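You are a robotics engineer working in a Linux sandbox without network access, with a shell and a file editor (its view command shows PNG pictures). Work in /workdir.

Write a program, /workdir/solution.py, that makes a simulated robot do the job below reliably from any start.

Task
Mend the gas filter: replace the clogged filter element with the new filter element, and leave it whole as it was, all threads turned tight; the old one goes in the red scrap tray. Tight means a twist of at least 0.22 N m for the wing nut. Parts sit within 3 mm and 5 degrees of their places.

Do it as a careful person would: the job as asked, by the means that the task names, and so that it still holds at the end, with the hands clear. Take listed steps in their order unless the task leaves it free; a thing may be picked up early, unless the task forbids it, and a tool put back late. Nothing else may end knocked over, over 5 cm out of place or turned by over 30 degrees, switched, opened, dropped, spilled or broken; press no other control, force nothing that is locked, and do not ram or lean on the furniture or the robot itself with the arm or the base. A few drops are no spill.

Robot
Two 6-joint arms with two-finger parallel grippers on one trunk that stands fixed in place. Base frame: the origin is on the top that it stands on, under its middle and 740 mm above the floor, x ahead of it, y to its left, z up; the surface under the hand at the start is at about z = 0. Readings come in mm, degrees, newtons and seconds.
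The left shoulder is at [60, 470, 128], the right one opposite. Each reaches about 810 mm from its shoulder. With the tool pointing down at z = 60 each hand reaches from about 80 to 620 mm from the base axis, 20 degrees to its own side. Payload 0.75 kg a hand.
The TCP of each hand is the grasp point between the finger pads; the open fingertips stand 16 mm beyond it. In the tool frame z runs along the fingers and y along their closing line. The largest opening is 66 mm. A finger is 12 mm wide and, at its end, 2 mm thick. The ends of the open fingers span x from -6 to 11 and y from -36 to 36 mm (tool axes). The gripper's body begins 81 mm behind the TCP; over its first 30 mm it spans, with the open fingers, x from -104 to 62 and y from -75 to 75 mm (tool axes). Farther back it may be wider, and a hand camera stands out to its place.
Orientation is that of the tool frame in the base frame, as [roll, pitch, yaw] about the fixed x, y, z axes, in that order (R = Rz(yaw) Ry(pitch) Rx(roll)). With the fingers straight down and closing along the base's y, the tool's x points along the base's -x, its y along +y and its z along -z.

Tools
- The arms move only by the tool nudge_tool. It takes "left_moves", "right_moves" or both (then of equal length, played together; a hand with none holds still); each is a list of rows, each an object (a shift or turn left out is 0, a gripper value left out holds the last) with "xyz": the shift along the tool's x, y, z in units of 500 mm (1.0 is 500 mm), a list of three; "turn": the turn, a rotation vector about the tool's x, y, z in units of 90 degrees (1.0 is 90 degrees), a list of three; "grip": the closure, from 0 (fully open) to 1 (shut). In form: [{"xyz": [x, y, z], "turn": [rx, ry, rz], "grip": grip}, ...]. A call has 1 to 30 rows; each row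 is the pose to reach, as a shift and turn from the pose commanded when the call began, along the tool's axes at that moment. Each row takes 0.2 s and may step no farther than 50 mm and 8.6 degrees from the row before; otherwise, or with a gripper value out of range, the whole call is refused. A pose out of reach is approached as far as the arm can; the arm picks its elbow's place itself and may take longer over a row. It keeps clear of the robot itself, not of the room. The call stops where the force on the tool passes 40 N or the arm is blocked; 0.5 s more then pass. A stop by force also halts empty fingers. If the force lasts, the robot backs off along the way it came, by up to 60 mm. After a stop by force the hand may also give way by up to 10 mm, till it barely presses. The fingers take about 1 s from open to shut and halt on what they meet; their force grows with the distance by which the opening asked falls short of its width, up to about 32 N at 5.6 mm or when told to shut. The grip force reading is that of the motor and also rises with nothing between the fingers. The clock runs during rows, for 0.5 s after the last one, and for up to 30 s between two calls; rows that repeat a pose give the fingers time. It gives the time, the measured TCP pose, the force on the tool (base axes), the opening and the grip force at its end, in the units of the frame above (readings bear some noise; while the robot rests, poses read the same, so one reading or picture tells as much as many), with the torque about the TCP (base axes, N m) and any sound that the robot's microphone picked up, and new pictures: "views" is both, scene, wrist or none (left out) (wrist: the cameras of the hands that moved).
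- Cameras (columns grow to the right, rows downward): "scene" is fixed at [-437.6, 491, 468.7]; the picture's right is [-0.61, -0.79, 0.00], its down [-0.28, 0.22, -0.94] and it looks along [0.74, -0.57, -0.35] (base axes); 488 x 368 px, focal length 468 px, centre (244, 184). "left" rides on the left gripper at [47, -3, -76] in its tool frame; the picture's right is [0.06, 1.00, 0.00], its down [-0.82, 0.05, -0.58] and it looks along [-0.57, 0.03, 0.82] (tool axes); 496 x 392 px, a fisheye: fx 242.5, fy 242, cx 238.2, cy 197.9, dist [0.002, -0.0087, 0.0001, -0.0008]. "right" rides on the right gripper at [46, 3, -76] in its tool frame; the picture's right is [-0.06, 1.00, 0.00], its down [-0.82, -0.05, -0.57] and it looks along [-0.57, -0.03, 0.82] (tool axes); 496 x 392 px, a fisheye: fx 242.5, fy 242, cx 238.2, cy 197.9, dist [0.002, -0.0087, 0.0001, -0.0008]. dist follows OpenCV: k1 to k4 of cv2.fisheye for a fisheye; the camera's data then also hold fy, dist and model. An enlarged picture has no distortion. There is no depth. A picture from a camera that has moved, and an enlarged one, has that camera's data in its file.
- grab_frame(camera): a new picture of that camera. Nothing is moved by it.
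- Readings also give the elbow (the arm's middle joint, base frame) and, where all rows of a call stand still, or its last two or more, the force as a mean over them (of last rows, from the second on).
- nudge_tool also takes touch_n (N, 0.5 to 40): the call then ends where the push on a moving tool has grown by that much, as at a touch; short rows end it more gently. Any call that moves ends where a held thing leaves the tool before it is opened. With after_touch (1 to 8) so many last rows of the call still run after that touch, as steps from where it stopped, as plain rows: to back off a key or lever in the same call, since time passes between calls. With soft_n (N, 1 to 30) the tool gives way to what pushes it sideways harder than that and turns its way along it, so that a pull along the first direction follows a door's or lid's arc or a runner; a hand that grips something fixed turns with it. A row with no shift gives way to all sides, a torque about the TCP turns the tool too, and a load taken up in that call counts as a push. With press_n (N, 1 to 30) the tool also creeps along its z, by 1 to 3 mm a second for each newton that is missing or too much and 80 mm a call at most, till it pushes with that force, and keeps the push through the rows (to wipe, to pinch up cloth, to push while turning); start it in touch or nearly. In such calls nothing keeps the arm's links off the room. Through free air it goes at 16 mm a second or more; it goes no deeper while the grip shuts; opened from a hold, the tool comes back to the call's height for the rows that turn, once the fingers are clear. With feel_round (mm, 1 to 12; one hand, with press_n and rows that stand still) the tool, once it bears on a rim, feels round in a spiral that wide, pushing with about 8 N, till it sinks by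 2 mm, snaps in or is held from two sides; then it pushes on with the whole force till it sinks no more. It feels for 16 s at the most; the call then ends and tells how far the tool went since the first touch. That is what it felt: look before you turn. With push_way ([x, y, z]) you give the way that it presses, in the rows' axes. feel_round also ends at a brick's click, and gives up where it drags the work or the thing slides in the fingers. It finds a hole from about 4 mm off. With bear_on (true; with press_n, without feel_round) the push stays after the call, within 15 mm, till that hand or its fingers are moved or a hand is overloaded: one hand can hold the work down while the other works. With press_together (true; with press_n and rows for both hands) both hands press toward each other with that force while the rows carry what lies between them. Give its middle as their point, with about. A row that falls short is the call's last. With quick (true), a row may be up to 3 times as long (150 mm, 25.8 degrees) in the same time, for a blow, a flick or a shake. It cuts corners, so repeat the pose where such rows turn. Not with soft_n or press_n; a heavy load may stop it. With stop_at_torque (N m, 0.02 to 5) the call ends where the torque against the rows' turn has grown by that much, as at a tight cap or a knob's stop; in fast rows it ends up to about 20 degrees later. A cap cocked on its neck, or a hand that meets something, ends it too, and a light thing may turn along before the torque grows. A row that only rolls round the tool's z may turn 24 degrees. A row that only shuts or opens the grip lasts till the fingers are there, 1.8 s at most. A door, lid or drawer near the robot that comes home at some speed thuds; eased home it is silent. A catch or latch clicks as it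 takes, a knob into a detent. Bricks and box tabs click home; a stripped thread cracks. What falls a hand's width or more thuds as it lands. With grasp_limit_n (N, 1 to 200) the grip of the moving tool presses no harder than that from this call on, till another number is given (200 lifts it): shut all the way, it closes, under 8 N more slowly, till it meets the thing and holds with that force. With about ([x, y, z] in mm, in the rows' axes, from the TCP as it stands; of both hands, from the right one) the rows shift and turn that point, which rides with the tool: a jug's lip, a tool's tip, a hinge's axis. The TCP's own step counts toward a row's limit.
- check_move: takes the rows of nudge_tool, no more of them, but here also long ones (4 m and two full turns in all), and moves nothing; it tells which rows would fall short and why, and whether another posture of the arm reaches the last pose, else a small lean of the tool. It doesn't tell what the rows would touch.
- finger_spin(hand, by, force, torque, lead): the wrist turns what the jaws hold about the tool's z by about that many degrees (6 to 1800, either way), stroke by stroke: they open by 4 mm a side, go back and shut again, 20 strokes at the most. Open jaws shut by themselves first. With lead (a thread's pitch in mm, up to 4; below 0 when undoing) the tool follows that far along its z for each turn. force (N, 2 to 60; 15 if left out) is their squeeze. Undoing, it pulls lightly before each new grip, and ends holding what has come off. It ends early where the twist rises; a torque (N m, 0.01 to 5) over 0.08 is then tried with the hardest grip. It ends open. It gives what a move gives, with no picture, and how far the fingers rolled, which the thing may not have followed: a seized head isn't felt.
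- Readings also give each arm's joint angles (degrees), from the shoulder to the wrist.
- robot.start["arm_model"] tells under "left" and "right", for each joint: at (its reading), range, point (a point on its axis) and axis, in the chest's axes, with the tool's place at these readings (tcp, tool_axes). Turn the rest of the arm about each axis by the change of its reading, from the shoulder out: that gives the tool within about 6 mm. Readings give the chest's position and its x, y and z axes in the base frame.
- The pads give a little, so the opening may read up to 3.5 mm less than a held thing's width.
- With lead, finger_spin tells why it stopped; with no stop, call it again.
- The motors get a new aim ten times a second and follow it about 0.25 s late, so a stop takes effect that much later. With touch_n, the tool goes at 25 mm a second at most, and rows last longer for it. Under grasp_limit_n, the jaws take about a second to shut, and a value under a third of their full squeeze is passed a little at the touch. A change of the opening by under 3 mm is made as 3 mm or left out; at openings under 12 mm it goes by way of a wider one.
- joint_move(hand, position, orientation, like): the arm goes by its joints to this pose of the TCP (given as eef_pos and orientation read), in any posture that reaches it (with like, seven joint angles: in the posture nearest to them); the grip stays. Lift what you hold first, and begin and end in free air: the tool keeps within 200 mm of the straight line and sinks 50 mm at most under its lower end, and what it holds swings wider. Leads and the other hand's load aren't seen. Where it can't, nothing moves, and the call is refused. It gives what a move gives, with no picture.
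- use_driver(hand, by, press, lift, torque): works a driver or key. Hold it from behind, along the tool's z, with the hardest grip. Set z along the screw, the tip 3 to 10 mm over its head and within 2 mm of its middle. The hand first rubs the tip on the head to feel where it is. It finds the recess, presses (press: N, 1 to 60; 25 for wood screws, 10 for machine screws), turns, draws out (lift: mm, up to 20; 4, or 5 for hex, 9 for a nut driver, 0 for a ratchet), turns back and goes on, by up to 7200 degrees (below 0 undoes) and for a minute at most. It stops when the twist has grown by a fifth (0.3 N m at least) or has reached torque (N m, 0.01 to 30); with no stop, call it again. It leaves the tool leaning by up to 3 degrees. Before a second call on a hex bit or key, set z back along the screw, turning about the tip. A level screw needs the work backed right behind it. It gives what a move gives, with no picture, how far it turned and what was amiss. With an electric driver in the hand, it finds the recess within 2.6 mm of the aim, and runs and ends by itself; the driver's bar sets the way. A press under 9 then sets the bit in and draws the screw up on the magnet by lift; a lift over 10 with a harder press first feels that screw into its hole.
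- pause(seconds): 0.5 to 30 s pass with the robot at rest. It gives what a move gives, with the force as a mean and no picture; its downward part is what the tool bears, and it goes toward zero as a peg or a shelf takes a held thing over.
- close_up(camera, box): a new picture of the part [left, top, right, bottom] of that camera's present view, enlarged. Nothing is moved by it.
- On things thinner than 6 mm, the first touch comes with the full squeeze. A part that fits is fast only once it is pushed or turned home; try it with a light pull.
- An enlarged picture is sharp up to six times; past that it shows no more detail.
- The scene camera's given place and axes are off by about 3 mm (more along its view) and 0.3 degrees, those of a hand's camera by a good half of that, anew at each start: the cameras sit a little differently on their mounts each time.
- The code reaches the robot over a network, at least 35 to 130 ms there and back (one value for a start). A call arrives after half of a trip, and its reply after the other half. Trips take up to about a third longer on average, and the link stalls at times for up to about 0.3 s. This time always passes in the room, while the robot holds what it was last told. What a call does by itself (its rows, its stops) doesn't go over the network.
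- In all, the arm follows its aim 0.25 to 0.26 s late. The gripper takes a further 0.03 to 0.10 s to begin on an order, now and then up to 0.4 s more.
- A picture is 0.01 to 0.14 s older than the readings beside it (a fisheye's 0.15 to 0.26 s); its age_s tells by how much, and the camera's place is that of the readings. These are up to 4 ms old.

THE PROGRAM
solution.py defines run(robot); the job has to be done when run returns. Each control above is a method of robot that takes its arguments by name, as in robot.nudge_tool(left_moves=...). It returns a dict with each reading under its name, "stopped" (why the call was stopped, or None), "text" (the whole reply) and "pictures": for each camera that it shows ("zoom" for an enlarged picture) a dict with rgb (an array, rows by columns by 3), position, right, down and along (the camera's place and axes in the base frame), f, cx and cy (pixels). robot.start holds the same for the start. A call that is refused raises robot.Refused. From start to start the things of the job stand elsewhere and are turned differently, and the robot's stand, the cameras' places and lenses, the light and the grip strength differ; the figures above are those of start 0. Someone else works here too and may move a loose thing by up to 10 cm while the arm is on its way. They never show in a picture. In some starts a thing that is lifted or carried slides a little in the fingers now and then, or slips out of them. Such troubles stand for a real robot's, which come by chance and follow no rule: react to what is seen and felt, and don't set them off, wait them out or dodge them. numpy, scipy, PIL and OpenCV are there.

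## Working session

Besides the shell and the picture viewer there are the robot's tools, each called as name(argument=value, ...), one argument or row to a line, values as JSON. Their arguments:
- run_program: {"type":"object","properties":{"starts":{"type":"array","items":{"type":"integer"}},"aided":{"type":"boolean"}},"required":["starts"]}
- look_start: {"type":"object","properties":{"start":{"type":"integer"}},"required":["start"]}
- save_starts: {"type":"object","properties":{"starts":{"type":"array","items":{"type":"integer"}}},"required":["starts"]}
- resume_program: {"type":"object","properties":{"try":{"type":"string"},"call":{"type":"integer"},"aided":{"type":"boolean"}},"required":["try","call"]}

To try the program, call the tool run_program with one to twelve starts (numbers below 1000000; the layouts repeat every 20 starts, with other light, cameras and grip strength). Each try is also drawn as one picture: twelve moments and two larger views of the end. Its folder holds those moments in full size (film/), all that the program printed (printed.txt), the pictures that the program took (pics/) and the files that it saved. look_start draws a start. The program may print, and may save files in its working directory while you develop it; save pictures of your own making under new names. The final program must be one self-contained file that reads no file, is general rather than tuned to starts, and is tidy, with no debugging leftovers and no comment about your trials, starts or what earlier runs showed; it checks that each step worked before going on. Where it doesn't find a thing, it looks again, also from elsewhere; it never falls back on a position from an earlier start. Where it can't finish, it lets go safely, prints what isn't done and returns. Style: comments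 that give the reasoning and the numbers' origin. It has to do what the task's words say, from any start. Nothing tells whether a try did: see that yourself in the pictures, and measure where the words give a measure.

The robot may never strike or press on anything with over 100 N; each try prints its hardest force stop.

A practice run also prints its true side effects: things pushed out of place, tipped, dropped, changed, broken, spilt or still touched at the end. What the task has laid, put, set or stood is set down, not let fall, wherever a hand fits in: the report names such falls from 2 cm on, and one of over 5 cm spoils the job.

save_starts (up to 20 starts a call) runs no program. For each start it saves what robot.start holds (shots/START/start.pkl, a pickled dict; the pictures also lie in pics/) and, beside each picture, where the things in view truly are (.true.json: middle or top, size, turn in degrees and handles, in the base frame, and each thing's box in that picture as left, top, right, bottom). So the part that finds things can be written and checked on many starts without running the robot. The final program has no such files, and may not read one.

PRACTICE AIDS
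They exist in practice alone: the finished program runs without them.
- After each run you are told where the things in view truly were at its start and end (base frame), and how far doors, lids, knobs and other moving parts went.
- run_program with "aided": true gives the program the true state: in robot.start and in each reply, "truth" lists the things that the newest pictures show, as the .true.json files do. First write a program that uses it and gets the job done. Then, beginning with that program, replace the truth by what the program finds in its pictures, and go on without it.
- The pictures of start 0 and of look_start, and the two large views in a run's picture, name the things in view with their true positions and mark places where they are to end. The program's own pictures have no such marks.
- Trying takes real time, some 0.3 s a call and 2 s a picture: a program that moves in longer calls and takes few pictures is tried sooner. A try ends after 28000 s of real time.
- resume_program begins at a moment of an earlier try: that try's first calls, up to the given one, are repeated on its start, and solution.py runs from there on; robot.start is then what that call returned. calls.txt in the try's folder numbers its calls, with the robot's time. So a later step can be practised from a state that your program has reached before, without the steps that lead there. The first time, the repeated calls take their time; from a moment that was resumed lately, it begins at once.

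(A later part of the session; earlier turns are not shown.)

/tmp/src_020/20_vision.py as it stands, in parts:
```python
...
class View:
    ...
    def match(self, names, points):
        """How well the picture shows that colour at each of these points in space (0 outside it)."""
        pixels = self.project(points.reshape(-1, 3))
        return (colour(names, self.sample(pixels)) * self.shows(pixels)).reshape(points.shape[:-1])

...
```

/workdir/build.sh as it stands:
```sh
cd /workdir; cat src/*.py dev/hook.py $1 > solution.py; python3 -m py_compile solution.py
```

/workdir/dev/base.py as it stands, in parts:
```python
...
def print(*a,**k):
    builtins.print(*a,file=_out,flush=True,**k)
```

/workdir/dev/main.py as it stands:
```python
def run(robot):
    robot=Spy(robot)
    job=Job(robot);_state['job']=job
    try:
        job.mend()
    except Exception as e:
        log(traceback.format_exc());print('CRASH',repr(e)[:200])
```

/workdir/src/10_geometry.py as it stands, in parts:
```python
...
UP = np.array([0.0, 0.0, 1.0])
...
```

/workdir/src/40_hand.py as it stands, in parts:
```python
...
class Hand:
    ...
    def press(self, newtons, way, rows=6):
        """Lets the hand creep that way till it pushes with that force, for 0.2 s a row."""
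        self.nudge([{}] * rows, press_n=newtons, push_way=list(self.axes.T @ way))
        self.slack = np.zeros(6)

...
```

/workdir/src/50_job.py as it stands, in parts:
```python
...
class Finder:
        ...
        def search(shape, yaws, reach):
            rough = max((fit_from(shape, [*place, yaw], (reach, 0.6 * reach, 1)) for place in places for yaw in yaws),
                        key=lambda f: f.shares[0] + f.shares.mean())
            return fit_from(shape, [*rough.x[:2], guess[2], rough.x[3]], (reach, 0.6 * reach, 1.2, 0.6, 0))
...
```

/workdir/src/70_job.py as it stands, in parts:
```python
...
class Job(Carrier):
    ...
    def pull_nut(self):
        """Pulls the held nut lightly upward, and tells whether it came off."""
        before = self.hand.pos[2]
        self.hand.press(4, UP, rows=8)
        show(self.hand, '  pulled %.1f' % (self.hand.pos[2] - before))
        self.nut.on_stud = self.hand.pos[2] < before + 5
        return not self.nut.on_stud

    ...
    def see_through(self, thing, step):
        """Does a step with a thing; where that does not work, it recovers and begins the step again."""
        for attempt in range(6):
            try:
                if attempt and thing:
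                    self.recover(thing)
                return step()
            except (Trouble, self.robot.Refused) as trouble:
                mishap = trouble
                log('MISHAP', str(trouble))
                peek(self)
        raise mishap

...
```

```bash
cd /workdir && sh build.sh dev/main.py
```

```text
(no output)
```

run_program(
  starts=[141,133,143,144,145,146,147,148,149,150,151,152],
)

```text
start 141: the program ran to its end; ended at 717 s after 576 calls; force stops 0; side effects: none; picture: runs/032_start141/film.png
truly, at the start (base frame, mm): new filter element middle [173.0, -227.0, 16.0], turned -140.0 degrees; filter bowl middle [170.0, -60.0, 77.0], turned -90.0 degrees; red fibre washer middle [170.0, -60.0, 101.0], turned -90.0 degrees; wing nut middle [170.0, -60.0, 112.0], turned -90.0 degrees; scrap top [102.0, 165.0, 4.0], turned -111.0 degrees; leaflet middle [421.0, -52.0, 133.0], turned -88.0 degrees; washer stand middle [230.0, -300.0, 13.0], turned -90.0 degrees; red scrap tray middle [102.0, 165.0, 15.0], turned -111.0 degrees
truly, at the end (base frame, mm): new filter element middle [170.0, -61.0, 70.0], turned -141.0 degrees; filter bowl middle [171.0, -60.0, 77.0], turned -90.0 degrees; red fibre washer middle [170.0, -59.0, 101.0], turned -91.0 degrees; wing nut middle [170.0, -60.0, 112.0], turned -1.0 degrees; clogged filter element middle [104.0, 168.0, 20.0], turned -86.0 degrees; scrap top [102.0, 165.0, 4.0], turned -111.0 degrees; washer stand middle [230.0, -301.0, 13.0], turned -90.0 degrees; leaflet middle [421.0, -52.0, 133.0], turned -88.0 degrees; red scrap tray middle [102.0, 165.0, 15.0], turned -111.0 degrees; pipe tee middle [561.0, 500.0, 24.0], turned -65.0 degrees
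The wing nut is tight, with a twist of about 0.39 N m.
The filter is mended.

start 133: the program ran to its end; ended at 836 s after 651 calls; force stops 0; side effects: none; picture: runs/032_start133/film.png
truly, at the start (base frame, mm): new filter element middle [366.0, -23.0, 16.0], turned -163.0 degrees; filter bowl middle [270.0, -60.0, 77.0], turned -90.0 degrees; red fibre washer middle [270.0, -60.0, 101.0], turned -90.0 degrees; wing nut middle [270.0, -60.0, 112.0], turned -90.0 degrees; scrap top [212.0, 194.0, 4.0], turned -123.0 degrees; leaflet middle [538.0, -78.0, 133.0], turned -92.0 degrees; red scrap tray middle [212.0, 194.0, 15.0], turned -123.0 degrees; washer stand middle [330.0, -300.0, 13.0], turned -90.0 degrees
truly, at the end (base frame, mm): new filter element middle [270.0, -60.0, 70.0], turned 17.0 degrees; filter bowl middle [270.0, -61.0, 77.0], turned -89.0 degrees; red fibre washer middle [269.0, -61.0, 101.0], turned -87.0 degrees; wing nut middle [270.0, -60.0, 112.0], turned -20.0 degrees; clogged filter element middle [215.0, 197.0, 20.0], turned -171.0 degrees; scrap top [212.0, 194.0, 4.0], turned -123.0 degrees; washer stand middle [331.0, -301.0, 13.0], turned -90.0 degrees; leaflet middle [538.0, -78.0, 133.0], turned -92.0 degrees; red scrap tray middle [212.0, 194.0, 15.0], turned -123.0 degrees
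The wing nut is tight, with a twist of about 0.38 N m.
The filter is mended.

start 143: the program ran to its end; ended at 717 s after 588 calls; force stops 0; side effects: none; picture: runs/032_start143/film.png
truly, at the start (base frame, mm): new filter element middle [308.0, -163.0, 16.0], turned -82.0 degrees; filter bowl middle [270.0, -60.0, 77.0], turned -90.0 degrees; red fibre washer middle [270.0, -60.0, 101.0], turned -90.0 degrees; wing nut middle [270.0, -60.0, 112.0], turned -90.0 degrees; scrap top [316.0, 162.0, 4.0], turned -79.0 degrees; red scrap tray middle [316.0, 162.0, 15.0], turned -79.0 degrees; washer stand middle [330.0, -300.0, 13.0], turned -90.0 degrees; leaflet middle [538.0, 60.0, 133.0], turned -79.0 degrees
truly, at the end (base frame, mm): new filter element middle [270.0, -60.0, 70.0], turned -38.0 degrees; filter bowl middle [270.0, -60.0, 77.0], turned -90.0 degrees; red fibre washer middle [270.0, -59.0, 101.0], turned -91.0 degrees; wing nut middle [270.0, -60.0, 112.0], turned -12.0 degrees; clogged filter element middle [314.0, 148.0, 20.0], turned -108.0 degrees; scrap top [316.0, 161.0, 4.0], turned -79.0 degrees; washer stand middle [330.0, -301.0, 13.0], turned -90.0 degrees; leaflet middle [538.0, 60.0, 133.0], turned -79.0 degrees; red scrap tray middle [316.0, 161.0, 15.0], turned -79.0 degrees
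The wing nut is tight, with a twist of about 0.38 N m.
The filter is mended.

start 144: the program ran to its end; ended at 708 s after 572 calls; force stops 0; side effects: none; picture: runs/032_start144/film.png
truly, at the start (base frame, mm): new filter element middle [158.0, -249.0, 16.0], turned 173.0 degrees; filter bowl middle [170.0, -110.0, 77.0], turned -90.0 degrees; red fibre washer middle [170.0, -110.0, 101.0], turned -90.0 degrees; wing nut middle [170.0, -110.0, 112.0], turned -90.0 degrees; scrap top [108.0, 181.0, 4.0], turned -55.0 degrees; washer stand middle [230.0, -350.0, 13.0], turned -90.0 degrees; pipe tee middle [560.0, 450.0, 24.0], turned -65.0 degrees; leaflet middle [361.0, 20.0, 133.0], turned -95.0 degrees
truly, at the end (base frame, mm): filter bowl middle [170.0, -110.0, 77.0], turned -90.0 degrees; red fibre washer middle [170.0, -110.0, 101.0], turned -87.0 degrees; wing nut middle [170.0, -110.0, 112.0], turned -6.0 degrees; clogged filter element middle [111.0, 174.0, 20.0], turned -67.0 degrees; scrap top [108.0, 181.0, 4.0], turned -55.0 degrees; washer stand middle [226.0, -352.0, 13.0], turned -90.0 degrees; leaflet middle [361.0, 20.0, 133.0], turned -95.0 degrees; pipe tee middle [560.0, 450.0, 24.0], turned -65.0 degrees; red scrap tray middle [108.0, 181.0, 15.0], turned -55.0 degrees
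The wing nut is tight, with a twist of about 0.41 N m.
The filter is mended.

start 145: the program ran to its end; ended at 743 s after 588 calls; force stops 0; side effects: none; picture: runs/032_start145/film.png
truly, at the start (base frame, mm): new filter element middle [89.0, -261.0, 16.0], turned 122.0 degrees; filter bowl middle [220.0, -60.0, 77.0], turned -90.0 degrees; red fibre washer middle [220.0, -60.0, 101.0], turned -90.0 degrees; wing nut middle [220.0, -60.0, 112.0], turned -90.0 degrees; scrap top [121.0, 240.0, 4.0], turned -107.0 degrees; leaflet middle [470.0, 65.0, 133.0], turned -96.0 degrees; washer stand middle [280.0, -300.0, 13.0], turned -90.0 degrees; red scrap tray middle [121.0, 240.0, 15.0], turned -107.0 degrees
truly, at the end (base frame, mm): filter bowl middle [220.0, -59.0, 77.0], turned -90.0 degrees; red fibre washer middle [220.0, -60.0, 101.0], turned -87.0 degrees; wing nut middle [220.0, -60.0, 112.0], turned -12.0 degrees; clogged filter element middle [118.0, 241.0, 20.0], turned 166.0 degrees; scrap top [120.0, 237.0, 4.0], turned -106.0 degrees; washer stand middle [279.0, -300.0, 13.0], turned -90.0 degrees; leaflet middle [470.0, 65.0, 133.0], turned -96.0 degrees; red scrap tray middle [120.0, 237.0, 15.0], turned -106.0 degrees; pipe tee middle [611.0, 500.0, 24.0], turned -65.0 degrees
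The wing nut is tight, with a twist of about 0.39 N m.
The filter is mended.

start 146: the program ran to its end; ended at 729 s after 562 calls; force stops 0; side effects: none; picture: runs/032_start146/film.png
truly, at the start (base frame, mm): new filter element middle [92.0, -67.0, 16.0], turned 54.0 degrees; filter bowl middle [220.0, -110.0, 77.0], turned -90.0 degrees; red fibre washer middle [220.0, -110.0, 101.0], turned -90.0 degrees; wing nut middle [220.0, -110.0, 112.0], turned -90.0 degrees; scrap top [125.0, 181.0, 4.0], turned -94.0 degrees; leaflet middle [483.0, -11.0, 133.0], turned -82.0 degrees; washer stand middle [280.0, -350.0, 13.0], turned -90.0 degrees; red scrap tray middle [125.0, 181.0, 15.0], turned -94.0 degrees
truly, at the end (base frame, mm): new filter element middle [220.0, -110.0, 70.0], turned 130.0 degrees; filter bowl middle [221.0, -110.0, 77.0], turned -91.0 degrees; red fibre washer middle [220.0, -109.0, 101.0], turned -91.0 degrees; wing nut middle [220.0, -110.0, 112.0], turned -18.0 degrees; clogged filter element middle [124.0, 174.0, 20.0], turned -93.0 degrees; scrap top [125.0, 181.0, 4.0], turned -94.0 degrees; washer stand middle [280.0, -349.0, 13.0], turned -90.0 degrees; leaflet middle [483.0, -11.0, 133.0], turned -82.0 degrees; red scrap tray middle [125.0, 181.0, 15.0], turned -94.0 degrees; pipe tee middle [611.0, 450.0, 24.0], turned -65.0 degrees
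The wing nut is tight, with a twist of about 0.39 N m.
The filter is mended.

start 147: the program ran to its end; ended at 806 s after 631 calls; force stops 0; side effects: none; picture: runs/032_start147/film.png
truly, at the start (base frame, mm): new filter element middle [180.0, -336.0, 16.0], turned 58.0 degrees; filter bowl middle [170.0, -160.0, 77.0], turned -90.0 degrees; red fibre washer middle [170.0, -160.0, 101.0], turned -90.0 degrees; wing nut middle [170.0, -160.0, 112.0], turned -90.0 degrees; scrap top [170.0, 98.0, 4.0], turned -94.0 degrees; washer stand middle [230.0, -400.0, 13.0], turned -90.0 degrees; leaflet middle [417.0, -75.0, 133.0], turned -83.0 degrees; pipe tee middle [560.0, 400.0, 24.0], turned -65.0 degrees
truly, at the end (base frame, mm): filter bowl middle [170.0, -160.0, 77.0], turned -79.0 degrees; red fibre washer middle [170.0, -160.0, 101.0], turned 22.0 degrees; wing nut middle [170.0, -160.0, 112.0], turned -5.0 degrees; clogged filter element middle [168.0, 101.0, 20.0], turned 91.0 degrees; scrap top [170.0, 98.0, 4.0], turned -94.0 degrees; washer stand middle [229.0, -401.0, 13.0], turned -90.0 degrees; leaflet middle [417.0, -75.0, 133.0], turned -83.0 degrees; pipe tee middle [560.0, 400.0, 24.0], turned -65.0 degrees; red scrap tray middle [170.0, 98.0, 15.0], turned -94.0 degrees
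The wing nut is tight, with a twist of about 0.37 N m.
The filter is mended.

start 148: the program ran to its end; ended at 722 s after 569 calls; force stops 0; side effects: none; picture: runs/032_start148/film.png
truly, at the start (base frame, mm): new filter element middle [323.0, -218.0, 16.0], turned -21.0 degrees; filter bowl middle [270.0, -60.0, 77.0], turned -90.0 degrees; red fibre washer middle [270.0, -60.0, 101.0], turned -90.0 degrees; wing nut middle [270.0, -60.0, 112.0], turned -90.0 degrees; scrap top [155.0, 174.0, 4.0], turned -106.0 degrees; washer stand middle [330.0, -300.0, 13.0], turned -90.0 degrees; red scrap tray middle [155.0, 174.0, 15.0], turned -106.0 degrees; leaflet middle [570.0, -78.0, 133.0], turned -77.0 degrees
truly, at the end (base frame, mm): new filter element middle [270.0, -60.0, 70.0], turned -21.0 degrees; filter bowl middle [270.0, -60.0, 77.0], turned -89.0 degrees; red fibre washer middle [271.0, -60.0, 101.0], turned -123.0 degrees; wing nut middle [270.0, -60.0, 112.0], turned -16.0 degrees; clogged filter element middle [155.0, 168.0, 20.0], turned -88.0 degrees; scrap top [155.0, 174.0, 4.0], turned -106.0 degrees; washer stand middle [330.0, -300.0, 13.0], turned -90.0 degrees; leaflet middle [570.0, -78.0, 133.0], turned -77.0 degrees; red scrap tray middle [155.0, 174.0, 15.0], turned -106.0 degrees
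The wing nut is tight, with a twist of about 0.39 N m.
The filter is mended.

start 149: the program ran to its end; ended at 704 s after 546 calls; force stops 0; side effects: none; picture: runs/032_start149/film.png
truly, at the start (base frame, mm): new filter element middle [41.0, -159.0, 16.0], turned -29.0 degrees; filter bowl middle [220.0, -110.0, 77.0], turned -90.0 degrees; red fibre washer middle [220.0, -110.0, 101.0], turned -90.0 degrees; wing nut middle [220.0, -110.0, 112.0], turned -90.0 degrees; scrap top [197.0, 136.0, 4.0], turned -56.0 degrees; washer stand middle [280.0, -350.0, 13.0], turned -90.0 degrees; red scrap tray middle [197.0, 136.0, 15.0], turned -56.0 degrees; leaflet middle [500.0, -103.0, 133.0], turned -107.0 degrees
truly, at the end (base frame, mm): new filter element middle [219.0, -110.0, 70.0], turned -27.0 degrees; filter bowl middle [219.0, -110.0, 77.0], turned -94.0 degrees; red fibre washer middle [220.0, -109.0, 101.0], turned -91.0 degrees; wing nut middle [220.0, -110.0, 112.0], turned -15.0 degrees; clogged filter element middle [193.0, 137.0, 20.0], turned -79.0 degrees; scrap top [197.0, 136.0, 4.0], turned -56.0 degrees; washer stand middle [279.0, -349.0, 13.0], turned -90.0 degrees; leaflet middle [500.0, -103.0, 133.0], turned -107.0 degrees; red scrap tray middle [197.0, 136.0, 15.0], turned -56.0 degrees; pipe tee middle [610.0, 450.0, 24.0], turned -65.0 degrees
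The wing nut is tight, with a twist of about 0.38 N m.
The filter is mended.

start 150: the program ran to its end; ended at 692 s after 551 calls; force stops 0; side effects: none; picture: runs/032_start150/film.png
truly, at the start (base frame, mm): new filter element middle [186.0, -286.0, 16.0], turned -115.0 degrees; filter bowl middle [270.0, -160.0, 77.0], turned -90.0 degrees; red fibre washer middle [270.0, -160.0, 101.0], turned -90.0 degrees; wing nut middle [270.0, -160.0, 112.0], turned -90.0 degrees; scrap top [157.0, 88.0, 4.0], turned -117.0 degrees; washer stand middle [330.0, -400.0, 13.0], turned -90.0 degrees
truly, at the end (base frame, mm): filter bowl middle [270.0, -160.0, 77.0], turned -90.0 degrees; red fibre washer middle [269.0, -161.0, 101.0], turned -90.0 degrees; wing nut middle [270.0, -160.0, 112.0], turned -23.0 degrees; clogged filter element middle [153.0, 92.0, 20.0], turned -92.0 degrees; scrap top [157.0, 88.0, 4.0], turned -117.0 degrees; washer stand middle [330.0, -400.0, 13.0], turned -90.0 degrees; leaflet middle [493.0, -44.0, 133.0], turned -100.0 degrees; red scrap tray middle [157.0, 88.0, 15.0], turned -117.0 degrees
The wing nut is tight, with a twist of about 0.37 N m.
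The filter is mended.

start 151: the program ran to its end; ended at 768 s after 604 calls; force stops 0; side effects: none; picture: runs/032_start151/film.png
truly, at the start (base frame, mm): new filter element middle [72.0, -127.0, 16.0], turned 34.0 degrees; filter bowl middle [270.0, -60.0, 77.0], turned -90.0 degrees; red fibre washer middle [270.0, -60.0, 101.0], turned -90.0 degrees; wing nut middle [270.0, -60.0, 112.0], turned -90.0 degrees; scrap top [175.0, 186.0, 4.0], turned -91.0 degrees; red scrap tray middle [175.0, 186.0, 15.0], turned -91.0 degrees; leaflet middle [530.0, -71.0, 133.0], turned -84.0 degrees; washer stand middle [330.0, -300.0, 13.0], turned -90.0 degrees
truly, at the end (base frame, mm): new filter element middle [270.0, -60.0, 70.0], turned 40.0 degrees; filter bowl middle [269.0, -60.0, 77.0], turned -65.0 degrees; red fibre washer middle [270.0, -59.0, 101.0], turned -92.0 degrees; wing nut middle [270.0, -60.0, 112.0], turned -14.0 degrees; clogged filter element middle [176.0, 184.0, 20.0], turned -89.0 degrees; scrap top [175.0, 186.0, 4.0], turned -91.0 degrees; washer stand middle [330.0, -298.0, 13.0], turned -90.0 degrees; leaflet middle [530.0, -71.0, 133.0], turned -84.0 degrees; red scrap tray middle [175.0, 186.0, 15.0], turned -91.0 degrees
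The wing nut is tight, with a twist of about 0.36 N m.
The filter is mended.

start 152: the program ran to its end; ended at 759 s after 614 calls; force stops 0; side effects: none; picture: runs/032_start152/film.png
truly, at the start (base frame, mm): new filter element middle [264.0, -180.0, 16.0], turned 39.0 degrees; filter bowl middle [170.0, -160.0, 77.0], turned -90.0 degrees; red fibre washer middle [170.0, -160.0, 101.0], turned -90.0 degrees; wing nut middle [170.0, -160.0, 112.0], turned -90.0 degrees; scrap top [126.0, 131.0, 4.0], turned -76.0 degrees; leaflet middle [446.0, -144.0, 133.0], turned -103.0 degrees; washer stand middle [230.0, -400.0, 13.0], turned -90.0 degrees; pipe tee middle [561.0, 400.0, 24.0], turned -65.0 degrees
truly, at the end (base frame, mm): new filter element middle [170.0, -160.0, 70.0], turned -164.0 degrees; filter bowl middle [170.0, -160.0, 77.0], turned -90.0 degrees; red fibre washer middle [170.0, -160.0, 101.0], turned -113.0 degrees; wing nut middle [170.0, -160.0, 112.0], turned -8.0 degrees; clogged filter element middle [126.0, 132.0, 20.0], turned -92.0 degrees; scrap top [126.0, 131.0, 4.0], turned -76.0 degrees; washer stand middle [231.0, -399.0, 13.0], turned -90.0 degrees; leaflet middle [446.0, -144.0, 133.0], turned -103.0 degrees; pipe tee middle [561.0, 400.0, 24.0], turned -65.0 degrees; red scrap tray middle [126.0, 131.0, 15.0], turned -76.0 degrees
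The wing nut is tight, with a twist of about 0.37 N m.
The filter is mended.
```

```bash
cd /workdir && python3 dev/sum.py 032 | cut -c1-200; cat > dev/margins.py <<'E'
import sys,glob,re,numpy as np
from collections import defaultdict
D=defaultdict(list)
def arr(s): return np.array(s.split(),float)
for r in sys.argv[1:]:
  for f in glob.glob('/workdir/runs/%s_start*/dbg.txt'%r):
    tag=f.split('/')[-2].replace('_start','/')
    for l in open(f):
        m=re.match(r'\[(\d+)\] +(.*)',l)
        if not m: continue
        t=tag+'@'+m[1];s=m[2];B=re.findall(r'\[(.*?)\]',s)
        def add(k,v): D[k].append((float(v),t))
        if s.startswith('find_valve'): add('valve share0 >.6',arr(B[-1])[0]);add('valve hits >25',arr(B[-2])[1:].sum())
        elif s.startswith('sight'): h=arr(B[1]);add('sight hits0 >50',h[0]);add('sight sum >90',h.sum()); int(m[1])>40 and add('-sight off',-np.linalg.norm(arr(B[0])[:3]))
        elif s.startswith('fingers'): add('fingers >30',arr(B[1]).min())
        elif s.startswith('measure'):
            n=s[8:s.index(' [')];sh=arr(B[3])
            if sh[0]>.3: add('measure %s share0 >.55'%n,sh[0]);add('-measure %s dz <8'%n,-abs(arr(B[1])[2]));add('-measure %s dxy <11'%n,-np.hypot(*arr(B[1])[:2])); len(sh)>1 and add('measure %s share1 >.3'%n,sh[1])
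        elif s.startswith('grip'): n=s[5:s.index(' [')];add('grip %s >60'%n,arr(B[2]).sum())
        elif s.startswith('on_stud'): n=s[8:s.index(' [')];add('on_stud %s >.55'%n,arr(B[2])[0]);add('-on_stud %s z <3'%n,-abs(arr(B[0])[2]))
        elif s.startswith('wings'): add('wings >22',s.split()[2])
        elif s.startswith('shut on'):
            n=s[8:s.index(' pos')];w=float(re.search(r' w (\S+)',s)[1]);add('-shut %s <1.6'%n,-abs(w-{'wing nut':13.2,'washer':20.4,'bowl':47.1}.get(n,32.7)))
        elif s.startswith('in tray'): add('in tray >.5',s.split()[2])
        elif s.startswith('set down'): add('-over <8',-float(re.search(r'over (\S+)',s)[1]))
        elif s.startswith('leaflet'): add('leaflet >.85',s.split()[1])
        elif s.startswith('pulled'): v=float(s.split()[1]); add('-pulled stays <5',-v) if v<5 else add('pulled off >5',v)
        elif s.startswith('idle'): add('-left <1',-abs(float(s.split()[-1])))
        elif s.startswith('miss') and int(s.split()[1])>=5: add('-miss tries',-int(s.split()[1]))
        elif s.startswith('lower'): add('-lower k <12',-int(s.split()[1]))
for k in sorted(D,key=lambda k:k.lstrip('-')):
    v=sorted(D[k]);sg=-1 if k[0]=='-' else 1
    print('%-38s n%5d med %6.2f  worst'%(k.lstrip('-'),len(v),sg*v[len(v)//2][0]),'  '.join('%.2f %s'%(sg*a,t) for a,t in v[:3]))
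E
python3 dev/margins.py 024 029 032
```

```text
133 lean[295] 10.0; lean[318] 10.01; score[267] -11.0; n_lower 6; n_lower 12; tray [0.0]/[1.0]; left 0.06
141 tray [0.0]/[0.97]; left 0.08
143 score[270] -11.0; tray [0.0]/[0.96]; left 0.08
144 score[263] -5.0; tray [0.0]/[0.99]; left 0.06
145 score[275] -28.0; tray [0.0]/[1.0]; left 0.07
146 n_lower 6; tray [0.0]/[0.98]; left 0.07
147 slide[423] bowl -1.1 3.0 -0; [223] MISHAP a part slipped out of the fingers ; [242] MISHAP a part slipped out of the fingers ; [260] MISHAP a part slipped out of the fingers ; tray [0.0]/[1.0]; le
148 score[269] -2.0; tray [0.0]/[0.94]; left 0.07
149 tray [0.0]/[0.93]; left 0.07
150 n_lower 6; over -5.1; tray [0.0]/[1.0]; left 0.07
151 [353] MISHAP a part slipped out of the fingers ; score[265] -3.0; tray [0.0]/[1.0]; left 0.08
152 lean[286] 10.0; lean[304] 9.74; n_lower 6; n_lower 12; tray [0.0]/[1.0]; left 0.08
fingers >30                            n   45 med  46.00  worst 12.00 032/148@5  13.00 024/108@5  13.00 029/128@5
grip bowl >60                          n  146 med 230.00  worst 189.00 032/149@338  190.00 029/9@364  195.00 032/150@340
grip clogged element >60               n   72 med 160.00  worst 108.00 029/124@266  118.00 032/144@267  123.00 024/109@268
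grip new element >60                   n   78 med 412.00  worst 302.00 029/124@305  303.00 024/44@301  303.00 032/144@306
grip washer >60                        n  146 med 159.00  worst 122.00 029/127@187  125.00 029/122@391  127.00 024/107@428
grip wing nut >60                      n  108 med 114.00  worst 99.00 024/107@479  100.00 024/108@453  100.00 029/123@473
in tray >.5                            n   36 med   0.98  worst 0.92 024/101@282  0.92 029/123@303  0.92 029/127@282
leaflet >.85                           n   36 med   1.33  worst 1.24 024/74@45  1.25 029/124@43  1.27 032/144@42
left <1                                n   36 med   0.07  worst 0.10 024/52@590  0.09 024/107@565  0.09 029/123@565
lower k <12                            n  445 med   1.00  worst 11.00 032/133@425  11.00 032/152@442  10.00 024/102@326
measure bowl dxy <11                   n  110 med   0.73  worst 15.20 032/151@363  2.96 032/133@390  2.78 032/133@384
measure bowl dz <8                     n  110 med   0.89  worst 2.61 029/9@356  2.53 029/128@252  2.38 032/141@328
measure bowl share0 >.55               n  110 med   0.95  worst 0.72 029/126@343  0.73 032/152@373  0.74 032/152@234
measure bowl share1 >.3                n  110 med   1.00  worst 0.42 032/147@409  0.46 032/147@301  0.48 024/107@368
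measure new element dxy <11            n  119 med   1.25  worst 4.93 024/109@289  4.54 029/9@305  4.52 024/52@34
measure new element dz <8              n  119 med   1.04  worst 4.09 029/9@305  3.80 032/149@43  3.43 029/129@303
measure new element share0 >.55        n  119 med   1.00  worst 0.76 024/52@34  0.79 032/152@34  0.90 029/123@32
measure new element share1 >.3         n  119 med   1.00  worst 0.75 024/52@34  0.79 032/152@34  1.00 024/101@289
measure washer dxy <11                 n  108 med   0.75  worst 3.14 032/133@452  3.09 032/133@205  2.79 029/129@389
measure washer dz <8                   n  108 med   0.29  worst 1.27 029/129@209  1.09 024/101@381  1.09 032/148@383
measure washer share0 >.55             n  108 med   1.00  worst 0.90 024/101@204  0.91 024/101@387  0.94 029/127@384
measure washer stand dxy <11           n  117 med   1.46  worst 7.30 024/45@35  7.23 032/149@31  7.09 024/109@30
measure washer stand dz <8             n  117 med   1.49  worst 4.12 024/45@187  3.75 032/149@180  3.28 029/9@197
measure washer stand share0 >.55       n  117 med   0.97  worst 0.36 029/9@197  0.42 029/129@30  0.42 029/9@180
measure wing nut dxy <11               n  110 med   0.48  worst 2.85 029/9@428  2.49 032/150@411  2.44 029/9@433
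measure wing nut dz <8                 n  110 med   0.51  worst 2.21 032/133@168  1.62 032/152@165  1.55 024/101@166
measure wing nut share0 >.55           n  110 med   0.80  worst 0.66 032/144@437  0.67 032/141@430  0.67 032/148@429
measure wing nut share1 >.3            n  110 med   1.00  worst 1.00 024/101@166  1.00 024/101@421  1.00 024/101@426
miss tries                             n    1 med   6.00  worst 6.00 032/143@288
on_stud bowl >.55                      n   39 med   0.88  worst 0.74 029/123@397  0.77 029/130@382  0.79 032/145@389
on_stud bowl z <3                      n   39 med   0.34  worst 6.35 032/147@232  1.83 029/128@391  1.46 032/133@445
on_stud new element >.55               n   36 med   0.96  worst 0.92 029/9@344  0.93 024/44@318  0.93 032/149@319
on_stud new element z <3               n   36 med   0.78  worst 1.29 024/52@382  0.95 032/150@318  0.93 024/108@343
on_stud washer >.55                    n   36 med   1.00  worst 1.00 024/101@414  1.00 024/102@432  1.00 024/103@429
on_stud washer z <3                    n   36 med   0.20  worst 0.49 024/103@429  0.48 032/151@441  0.46 032/145@431
over <8                                n  111 med  -0.40  worst 1.70 029/129@240  1.50 029/120@235  1.50 032/133@163
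pulled off >5                          n   36 med  10.20  worst 5.60 029/130@153  6.30 029/126@149  6.70 024/52@153
pulled stays <5                        n  145 med   0.10  worst 0.70 024/109@121  0.20 024/107@134  0.20 024/52@129
shut bowl <1.6                         n   76 med   0.10  worst 0.50 032/147@258  0.50 032/147@278  0.50 032/147@413
shut clogged element <1.6              n   36 med   0.50  worst 0.70 032/147@312  0.60 024/102@251  0.60 024/107@257
shut new element <1.6                  n   39 med   0.30  worst 0.60 024/52@318  0.50 024/102@301  0.50 029/129@313
shut washer <1.6                       n   72 med   0.40  worst 1.00 032/147@456  1.00 032/152@417  0.80 024/107@425
shut wing nut <1.6                     n  901 med   0.20  worst 0.30 024/102@102  0.30 024/102@109  0.30 024/102@116
sight hits0 >50                        n  620 med 220.00  worst 169.00 024/44@429  174.00 032/152@491  175.00 024/74@469
sight off                              n  440 med   0.25  worst 0.85 032/149@317  0.85 029/129@339  0.81 032/149@47
sight sum >90                          n  620 med 349.00  worst 254.00 024/44@429  274.00 032/152@491  277.00 032/143@433
valve hits >25                         n   36 med  43.00  worst 30.00 024/74@9  30.00 029/128@12  31.00 024/45@9
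valve share0 >.6                       n   36 med   0.92  worst 0.65 024/74@9  0.70 032/143@9  0.70 032/151@9
wings >22                              n  148 med  37.71  worst 3.12 032/141@428  3.38 032/141@421  33.13 024/106@48
```

```bash
cd /workdir && awk '/take the bowl off/{f=1} /put the clogged/{f=0} f' runs/032_start147/dbg.txt | cut -c1-170 | grep -v "check_move\|^\[[0-9]*\]     \[" ; echo; grep "^\[3[3-7][0-9]\]" runs/032_start151/dbg.txt | cut -c1-170| grep -v "check_move\|^\[[0-9]*\]     \["
```

```text
[206] ===== take the bowl off 
[211] sight [-0.25 -0.14  0.03  0.07 -0.14 -0.02] [224  30  13  23  26  18  17  12   0] [0.15 0.2  0.11 0.07 0.06 0.03] fits/033_sight.jpg
[220]   shut on bowl pos [ 172.42 -160.59   90.6 ] rot [-0.06  0.3  -1.01] F [0.6 2.5 0.3] T [ 0.18 -0.02  0.02] w 47.0 25.1 q6 70.51 t 287.4 
[223]   >> nudge_tool stopped in row 1 (right hand): the held thing left the tool; the commanded pose is now the measured one ['stopped in row 1 (right hand): the held th
[223] MISHAP a part slipped out of the fingers 
[224]   recover pos [ 171.99 -160.19  121.77] rot [-0.15  0.61 -1.1 ] F [0.7 0.4 1.4] T [-0.13  0.12  0.01] w 5.3 31.5 q6 70.49 t 292.6 
[230] sight [-0.11 -0.09  0.04  0.07 -0.1  -0.03] [228  29   8  21  27  18  17  12   0] [0.16 0.2  0.11 0.07 0.06 0.03] fits/034_sight.jpg
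[232] on_stud bowl [-0.56 -0.28  6.35] [188  18] [0.93 0.58] fits/035_on_stud.jpg data/036_on_stud.pkl
[234] sight [-0.12 -0.14 -0.1   0.04 -0.1   0.  ] [230  29   6  20  27  18  17  12   0] [0.15 0.2  0.11 0.07 0.06 0.03] fits/037_sight.jpg
[240]   shut on bowl pos [ 172.31 -159.79   96.37] rot [ 0.05  0.18 -1.11] F [1.  2.7 2.7] T [-0.17  0.1  -0.01] w 47.0 24.4 q6 70.75 t 307.6 
[242]   >> nudge_tool stopped in row 4 (right hand): the held thing left the tool; the commanded pose is now the measured one ['stopped in row 4 (right hand): the held th
[242] MISHAP a part slipped out of the fingers 
[243]   recover pos [ 171.85 -160.2   124.65] rot [ 0.05  0.18 -1.2 ] F [0.1 1.9 0.4] T [-0.16  0.12 -0.05] w 0.0 0.3 q6 70.91 t 311.8 
[249] sight [ 0.15  0.12 -0.12  0.1  -0.13  0.02] [229  30  12  20  26  18  17  12   0] [0.15 0.21 0.11 0.07 0.06 0.03] fits/038_sight.jpg
[251] on_stud bowl [-0.89  0.63  1.33] [162  20] [0.81 0.67] fits/039_on_stud.jpg data/040_on_stud.pkl
[253] sight [-0.19 -0.3   0.21  0.07 -0.    0.01] [231  29  11  21  26  18  17  12   0] [0.15 0.21 0.11 0.07 0.06 0.03] fits/041_sight.jpg
[258]   shut on bowl pos [ 171.53 -159.37   91.44] rot [-0.03  0.06 -1.2 ] F [ 0.  -0.7  0.6] T [-0.01  0.07  0.02] w 46.6 25.2 q6 71.14 t 326.2 
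[260]   >> nudge_tool stopped in row 4 (right hand): the held thing left the tool; the commanded pose is now the measured one ['stopped in row 4 (right hand): the held th
[260] MISHAP a part slipped out of the fingers 
[261]   recover pos [ 171.36 -160.19  121.14] rot [ 0.06 -0.24 -1.2 ] F [-1.2 -2.3  0.8] T [-0.05  0.06  0.  ] w 5.3 31.8 q6 71.37 t 331.0 
[267] sight [-0.11 -0.12 -0.05  0.1  -0.11 -0.02] [232  30  10  21  28  18  17  12   0] [0.15 0.2  0.11 0.07 0.06 0.03] fits/042_sight.jpg
[269] on_stud bowl [-0.18 -0.31 -0.22] [185  20] [0.95 0.69] fits/043_on_stud.jpg data/044_on_stud.pkl
[271] sight [-0.03 -0.31 -0.11  0.06 -0.01  0.01] [232  30  12  27  27  20  17  12   0] [0.15 0.2  0.11 0.07 0.06 0.03] fits/045_sight.jpg
[278]   shut on bowl pos [ 172.58 -160.56   89.31] rot [ 0.09  0.15 -0.91] F [-1.6 -1.1 -0.4] T [ 0.05 -0.01 -0.04] w 46.6 25.6 q6 70.45 t 346.7 
[285] grip bowl [ 0.29 -0.06  0.16  0.02  0.06  0.19] origin [ 3.78 -0.07 35.69] [205  32] [0.98 1.  ] [0.07 0.03 0.07 0.14 0.15 0.88] fits/046_grip.jpg data/047_grip.pkl
[285] park [ 330. -435.    0.] 72.8 132.85 
[291] best_pose 0.0 lean 0.14 score 35.0 35.0 
[294] grip bowl [-0.03 -0.05 -0.01  0.14 -0.05  0.26] origin [ 3.74 -0.18 35.69] [206  32] [0.98 1.  ] [0.07 0.04 0.08 0.15 0.15 0.87] fits/048_grip.jpg data/049_grip.pkl
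[296]   set down, foot [ 331.07 -434.83   -0.9 ], over -0.9 pos [ 334.78 -434.94   34.79] rot [ 0.43 -0.05 -0.32] F [-0.9  0.4 14. ] T [-0.34  0.39  0.04] w 46.6 25.3 q6 
[301] measure bowl [ 329.95 -435.22    0.76    0.76] [-1.12 -0.39  0.76] [160  12] [0.92 0.46] [0.04 0.04 0.11 1.36] fits/050_measure.jpg data/051_measure.pkl

[330] sight [-0.12 -0.35 -0.08  0.02 -0.11 -0.02] [191  33  35  24   9  17  16   9   0] [0.13 0.14 0.1  0.06 0.07 0.03] fits/058_sight.jpg
[332] on_stud new element [ 0.09 -0.6  -0.93] [162  89] [1.   0.88] fits/059_on_stud.jpg data/060_on_stud.pkl
[332] ===== put the bowl back 
[339] measure bowl [ 160.38 -167.73   -0.22   -0.23] [-0.26 -0.15  0.11] [175  26] [1. 1.] [0.04 0.02 0.14 1.11] fits/061_measure.jpg data/062_measure.pkl
[340] best_pose -20.0 lean 0.0 score 35.0 35.0 
[344] measure bowl [ 160.65 -167.92   -0.18   -0.63] [ 0.27 -0.19  0.04] [170  26] [0.99 1.  ] [0.03 0.03 0.09 1.14] fits/063_measure.jpg data/064_measure.pkl
[348]   shut on bowl pos [ 162.18 -168.39   36.19] rot [  0.26  -0.11 -19.98] F [ 2.5  4.8 -0.1] T [-0.18  0.11 -0.03] w 47.0 25.8 q6 91.01 t 437.4 
[351] grip bowl [ 0.97 -0.14 -1.36 -0.03 -0.03  1.06] origin [ 2.6  -0.13 35.01] [198  22] [0.92 0.67] [0.07 0.04 0.09 0.15 0.16 0.93] fits/065_grip.jpg data/066_grip.pkl
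[353]   >> nudge_tool stopped in row 1 (right hand): the held thing left the tool; the commanded pose is now the measured one ['heard: thud', 'stopped in row 1 (right han
[353] MISHAP a part slipped out of the fingers 
[354]   recover pos [ 169.27 -165.05  174.98] rot [  1.52  -0.14 -18.88] F [1.6 3.  1.7] T [-0.22  0.03  0.07] w 0.0 2.7 q6 88.74 t 444.6 
[363] measure bowl [ 169.32 -148.41   -0.16   -7.52] [ 2.32 15.02 -0.16] [174  26] [1. 1.] [0.04 0.03 0.14 1.1 ] fits/067_measure.jpg data/068_measure.pkl
[364] best_pose -45.0 lean 0.0 score 35.0 35.0 
[368] measure bowl [ 168.76 -147.52    1.39   -1.09] [-0.56  0.89  1.54] [147  18] [0.84 0.67] [0.03 0.04 0.11 1.33] fits/069_measure.jpg data/070_measure.pkl
[373]   shut on bowl pos [ 171.73 -150.21   38.77] rot [  0.42  -0.23 -44.82] F [-0.4 -0.6 -0.3] T [ 0.07 -0.05  0.  ] w 47.0 25.4 q6 115.53 t 464.2 
[376] grip bowl [-0.01 -0.26 -0.02 -0.05  0.09  0.48] origin [ 4.06 -0.24 37.36] [188  21] [0.89 0.66] [0.08 0.05 0.1  0.16 0.19 0.95] fits/071_grip.jpg data/072_grip.pkl
```

```bash
cd /workdir && grep "^\[4[12][0-9]\]\|^\[430" runs/032_start141/dbg.txt | cut -c1-170| grep -v "check_move\|^\[[0-9]*\]     \["; echo; grep "^\[4[0-4][0-9]\]" runs/032_start133/dbg.txt | cut -c1-150| grep -v "check_move\|^\[[0-9]*\]     \["; grep -h "pulled" runs/03[02]*/dbg.txt runs/029*/dbg.txt | awk '{print $3}' | sort -n | uniq -c | tr '\n' ' '
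```

```text
[414]   wings 138.0 39.01 12.96 
[414] measure wing nut [  65.69 -165.79   -0.01  136.52] [ 0.24 -0.67 -0.26] [51 27 17 22] [0.82 1.   0.74 0.88] [0.12 0.03 0.61 0.22] fits/082_measure.jpg data/083_measu
[415] best_pose -20.98 lean 0.0 score 35.0 35.0 
[421]   wings 48.0 3.38 3.17 
[421] measure wing nut [  65.69 -165.79   -0.01    0.  ] [0. 0. 0.] [0 0 0 0] [0. 0. 0. 0.] [ 6.   6.   1.2 20. ] fits/084_measure.jpg data/085_measure.pkl
[428]   wings 40.5 3.12 2.81 
[428] measure wing nut [  65.69 -165.79   -0.01    0.  ] [0. 0. 0.] [0 0 0 0] [0. 0. 0. 0.] [ 6.   6.   1.2 20. ] fits/086_measure.jpg data/087_measure.pkl
[428]   spot [ 116. -158.    0.] 0.86 
[430]   wings 129.0 37.95 12.27 
[430] measure wing nut [ 115.62 -157.92    0.83  127.38] [-0.38  0.08  0.83] [42 28 18 19] [0.67 1.   0.78 0.76] [0.31 0.04 0.73 0.2 ] fits/088_measure.jpg data/089_measu

[404] sight [ 0.09 -0.19 -0.1   0.02 -0.01 -0.04] [203  27   6  14  29  18  17   6   0] [0.16 0.22 0.12 0.07 0.07 0.03] fits/077_sight.jpg
[406] grip bowl [-1.17 -0.06  1.33 -0.06 -0.06 -1.64] origin [ 2.84 -0.32 37.67] [201  31] [0.98 1.  ] [0.08 0.04 0.08 0.16 0.18 0.92] fits/078_grip.j
[413]   over pin [-0.19 -1.39  1.73] 
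[414]   lower 0 [1.64 1.26 4.47] F [-4.2 -7.9 -1.8] w 47.0 
[415]   lower 1 [0.97 0.53 2.73] F [1.8 1.4 1.8] w 47.0 
[416]   lower 2 [0.39 0.78 2.41] F [ 3.5  5.6 -0.5] w 47.0 
[417]   lower 3 [-0.49 -0.48  1.27] F [ 5.3  9.8 -1.1] w 47.0 
[418]   lower 4 [-0.69 -0.82  0.98] F [ 3.   6.4 -1.2] w 47.0 
[419]   lower 5 [1.39 0.22 0.75] F [6.5 9.8 0. ] w 47.0 
[420]   lower 6 [-0.72  0.34  1.65] F [-4.3 -8.7 -2.7] w 47.0 
[421]   lower 7 [-1.04 -0.84  2.07] F [ 4.3  8.5 -0.7] w 47.0 
[422]   lower 8 [ 1.05 -0.5   2.13] F [-3.9 -7.5 -0.9] w 47.0 
[423]   lower 9 [-0.05  1.86  1.8 ] F [-4.5 -9.4 -2.5] w 47.0 
[424]   lower 10 [-0.93 -0.73 -1.94] F [ 5.8 12.4 -0.3] w 47.0 
[425]   lower 11 [-0.12  0.81 -1.71] F [-6.3 -9.6 -1.2] w 47.0 
[430] sight [-0.01 -0.14  0.12 -0.05 -0.07 -0.03] [207  28   7  18  29  18  17   5   0] [0.16 0.22 0.12 0.07 0.06 0.03] fits/080_sight.jpg
[432] grip bowl [ 0.   -0.02 -0.01 -0.01 -0.02  0.66] origin [ 2.84 -0.34 37.66] [205  32] [0.98 1.  ] [0.07 0.04 0.08 0.15 0.17 0.88] fits/081_grip.j
[434]   over pin [-0.52 -0.17  1.57] 
[435]   lower 0 [ 0.01 -0.31 -1.07] F [2.7 5.9 3.2] w 47.0 
[436]   lower 1 [-0.43 -0.05 -3.73] F [-2.8 -2.7  1.1] w 47.0 
[437]   on [-0.24  0.52  9.96] F [0.5 1.8 2.7] w 47.0 
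[438]   on [-0.88  0.1   3.28] F [-0.6  2.3  3.4] w 47.0 
[439]   on [-0.65  0.04  0.44] F [0.  2.3 3.5] w 47.0 
[443] sight [ 0.39 -0.18 -0.06  0.06 -0.   -0.07] [216  29   6  17  26  18  17  11   0] [0.15 0.2  0.11 0.08 0.07 0.03] fits/083_sight.jpg
[445] on_stud bowl [-0.4  -0.29  1.46] [160  15] [0.82 0.52] fits/084_on_stud.jpg data/085_on_stud.pkl
[445] ===== put the washer back 
     13 -0.0      26 0.0      53 0.1       5 0.2       1 5.6       1 6.3       1 6.9       1 7.4       1 8.3       1 8.4       1 8.6       2 9.0       2 9.1       1 9.3       2 9.6       1 10.2       1 11.1       1 11.3       1 11.7       1 11.8       1 12.1       1 13.1       1 15.8       1 15.9       1 16.2 
```

```bash
cd /workdir && python3 - <<'E'
def sub(f,a,b):
    t=open(f).read(); assert t.count(a)==1,(f,a,t.count(a)); open(f,'w').write(t.replace(a,b))
sub('src/70_job.py','self.hand.press(4, UP, rows=8)','self.hand.press(4, UP, rows=10)')
sub('src/70_job.py','self.nut.on_stud = self.hand.pos[2] < before + 5\n','self.nut.on_stud = self.hand.pos[2] < before + 3.5   # on the thread it gives by under 1 mm\n')
sub('src/70_job.py','for attempt in range(6):','for attempt in range(8):')
E
sh build.sh dev/main.py
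```

```text
(no output)
```

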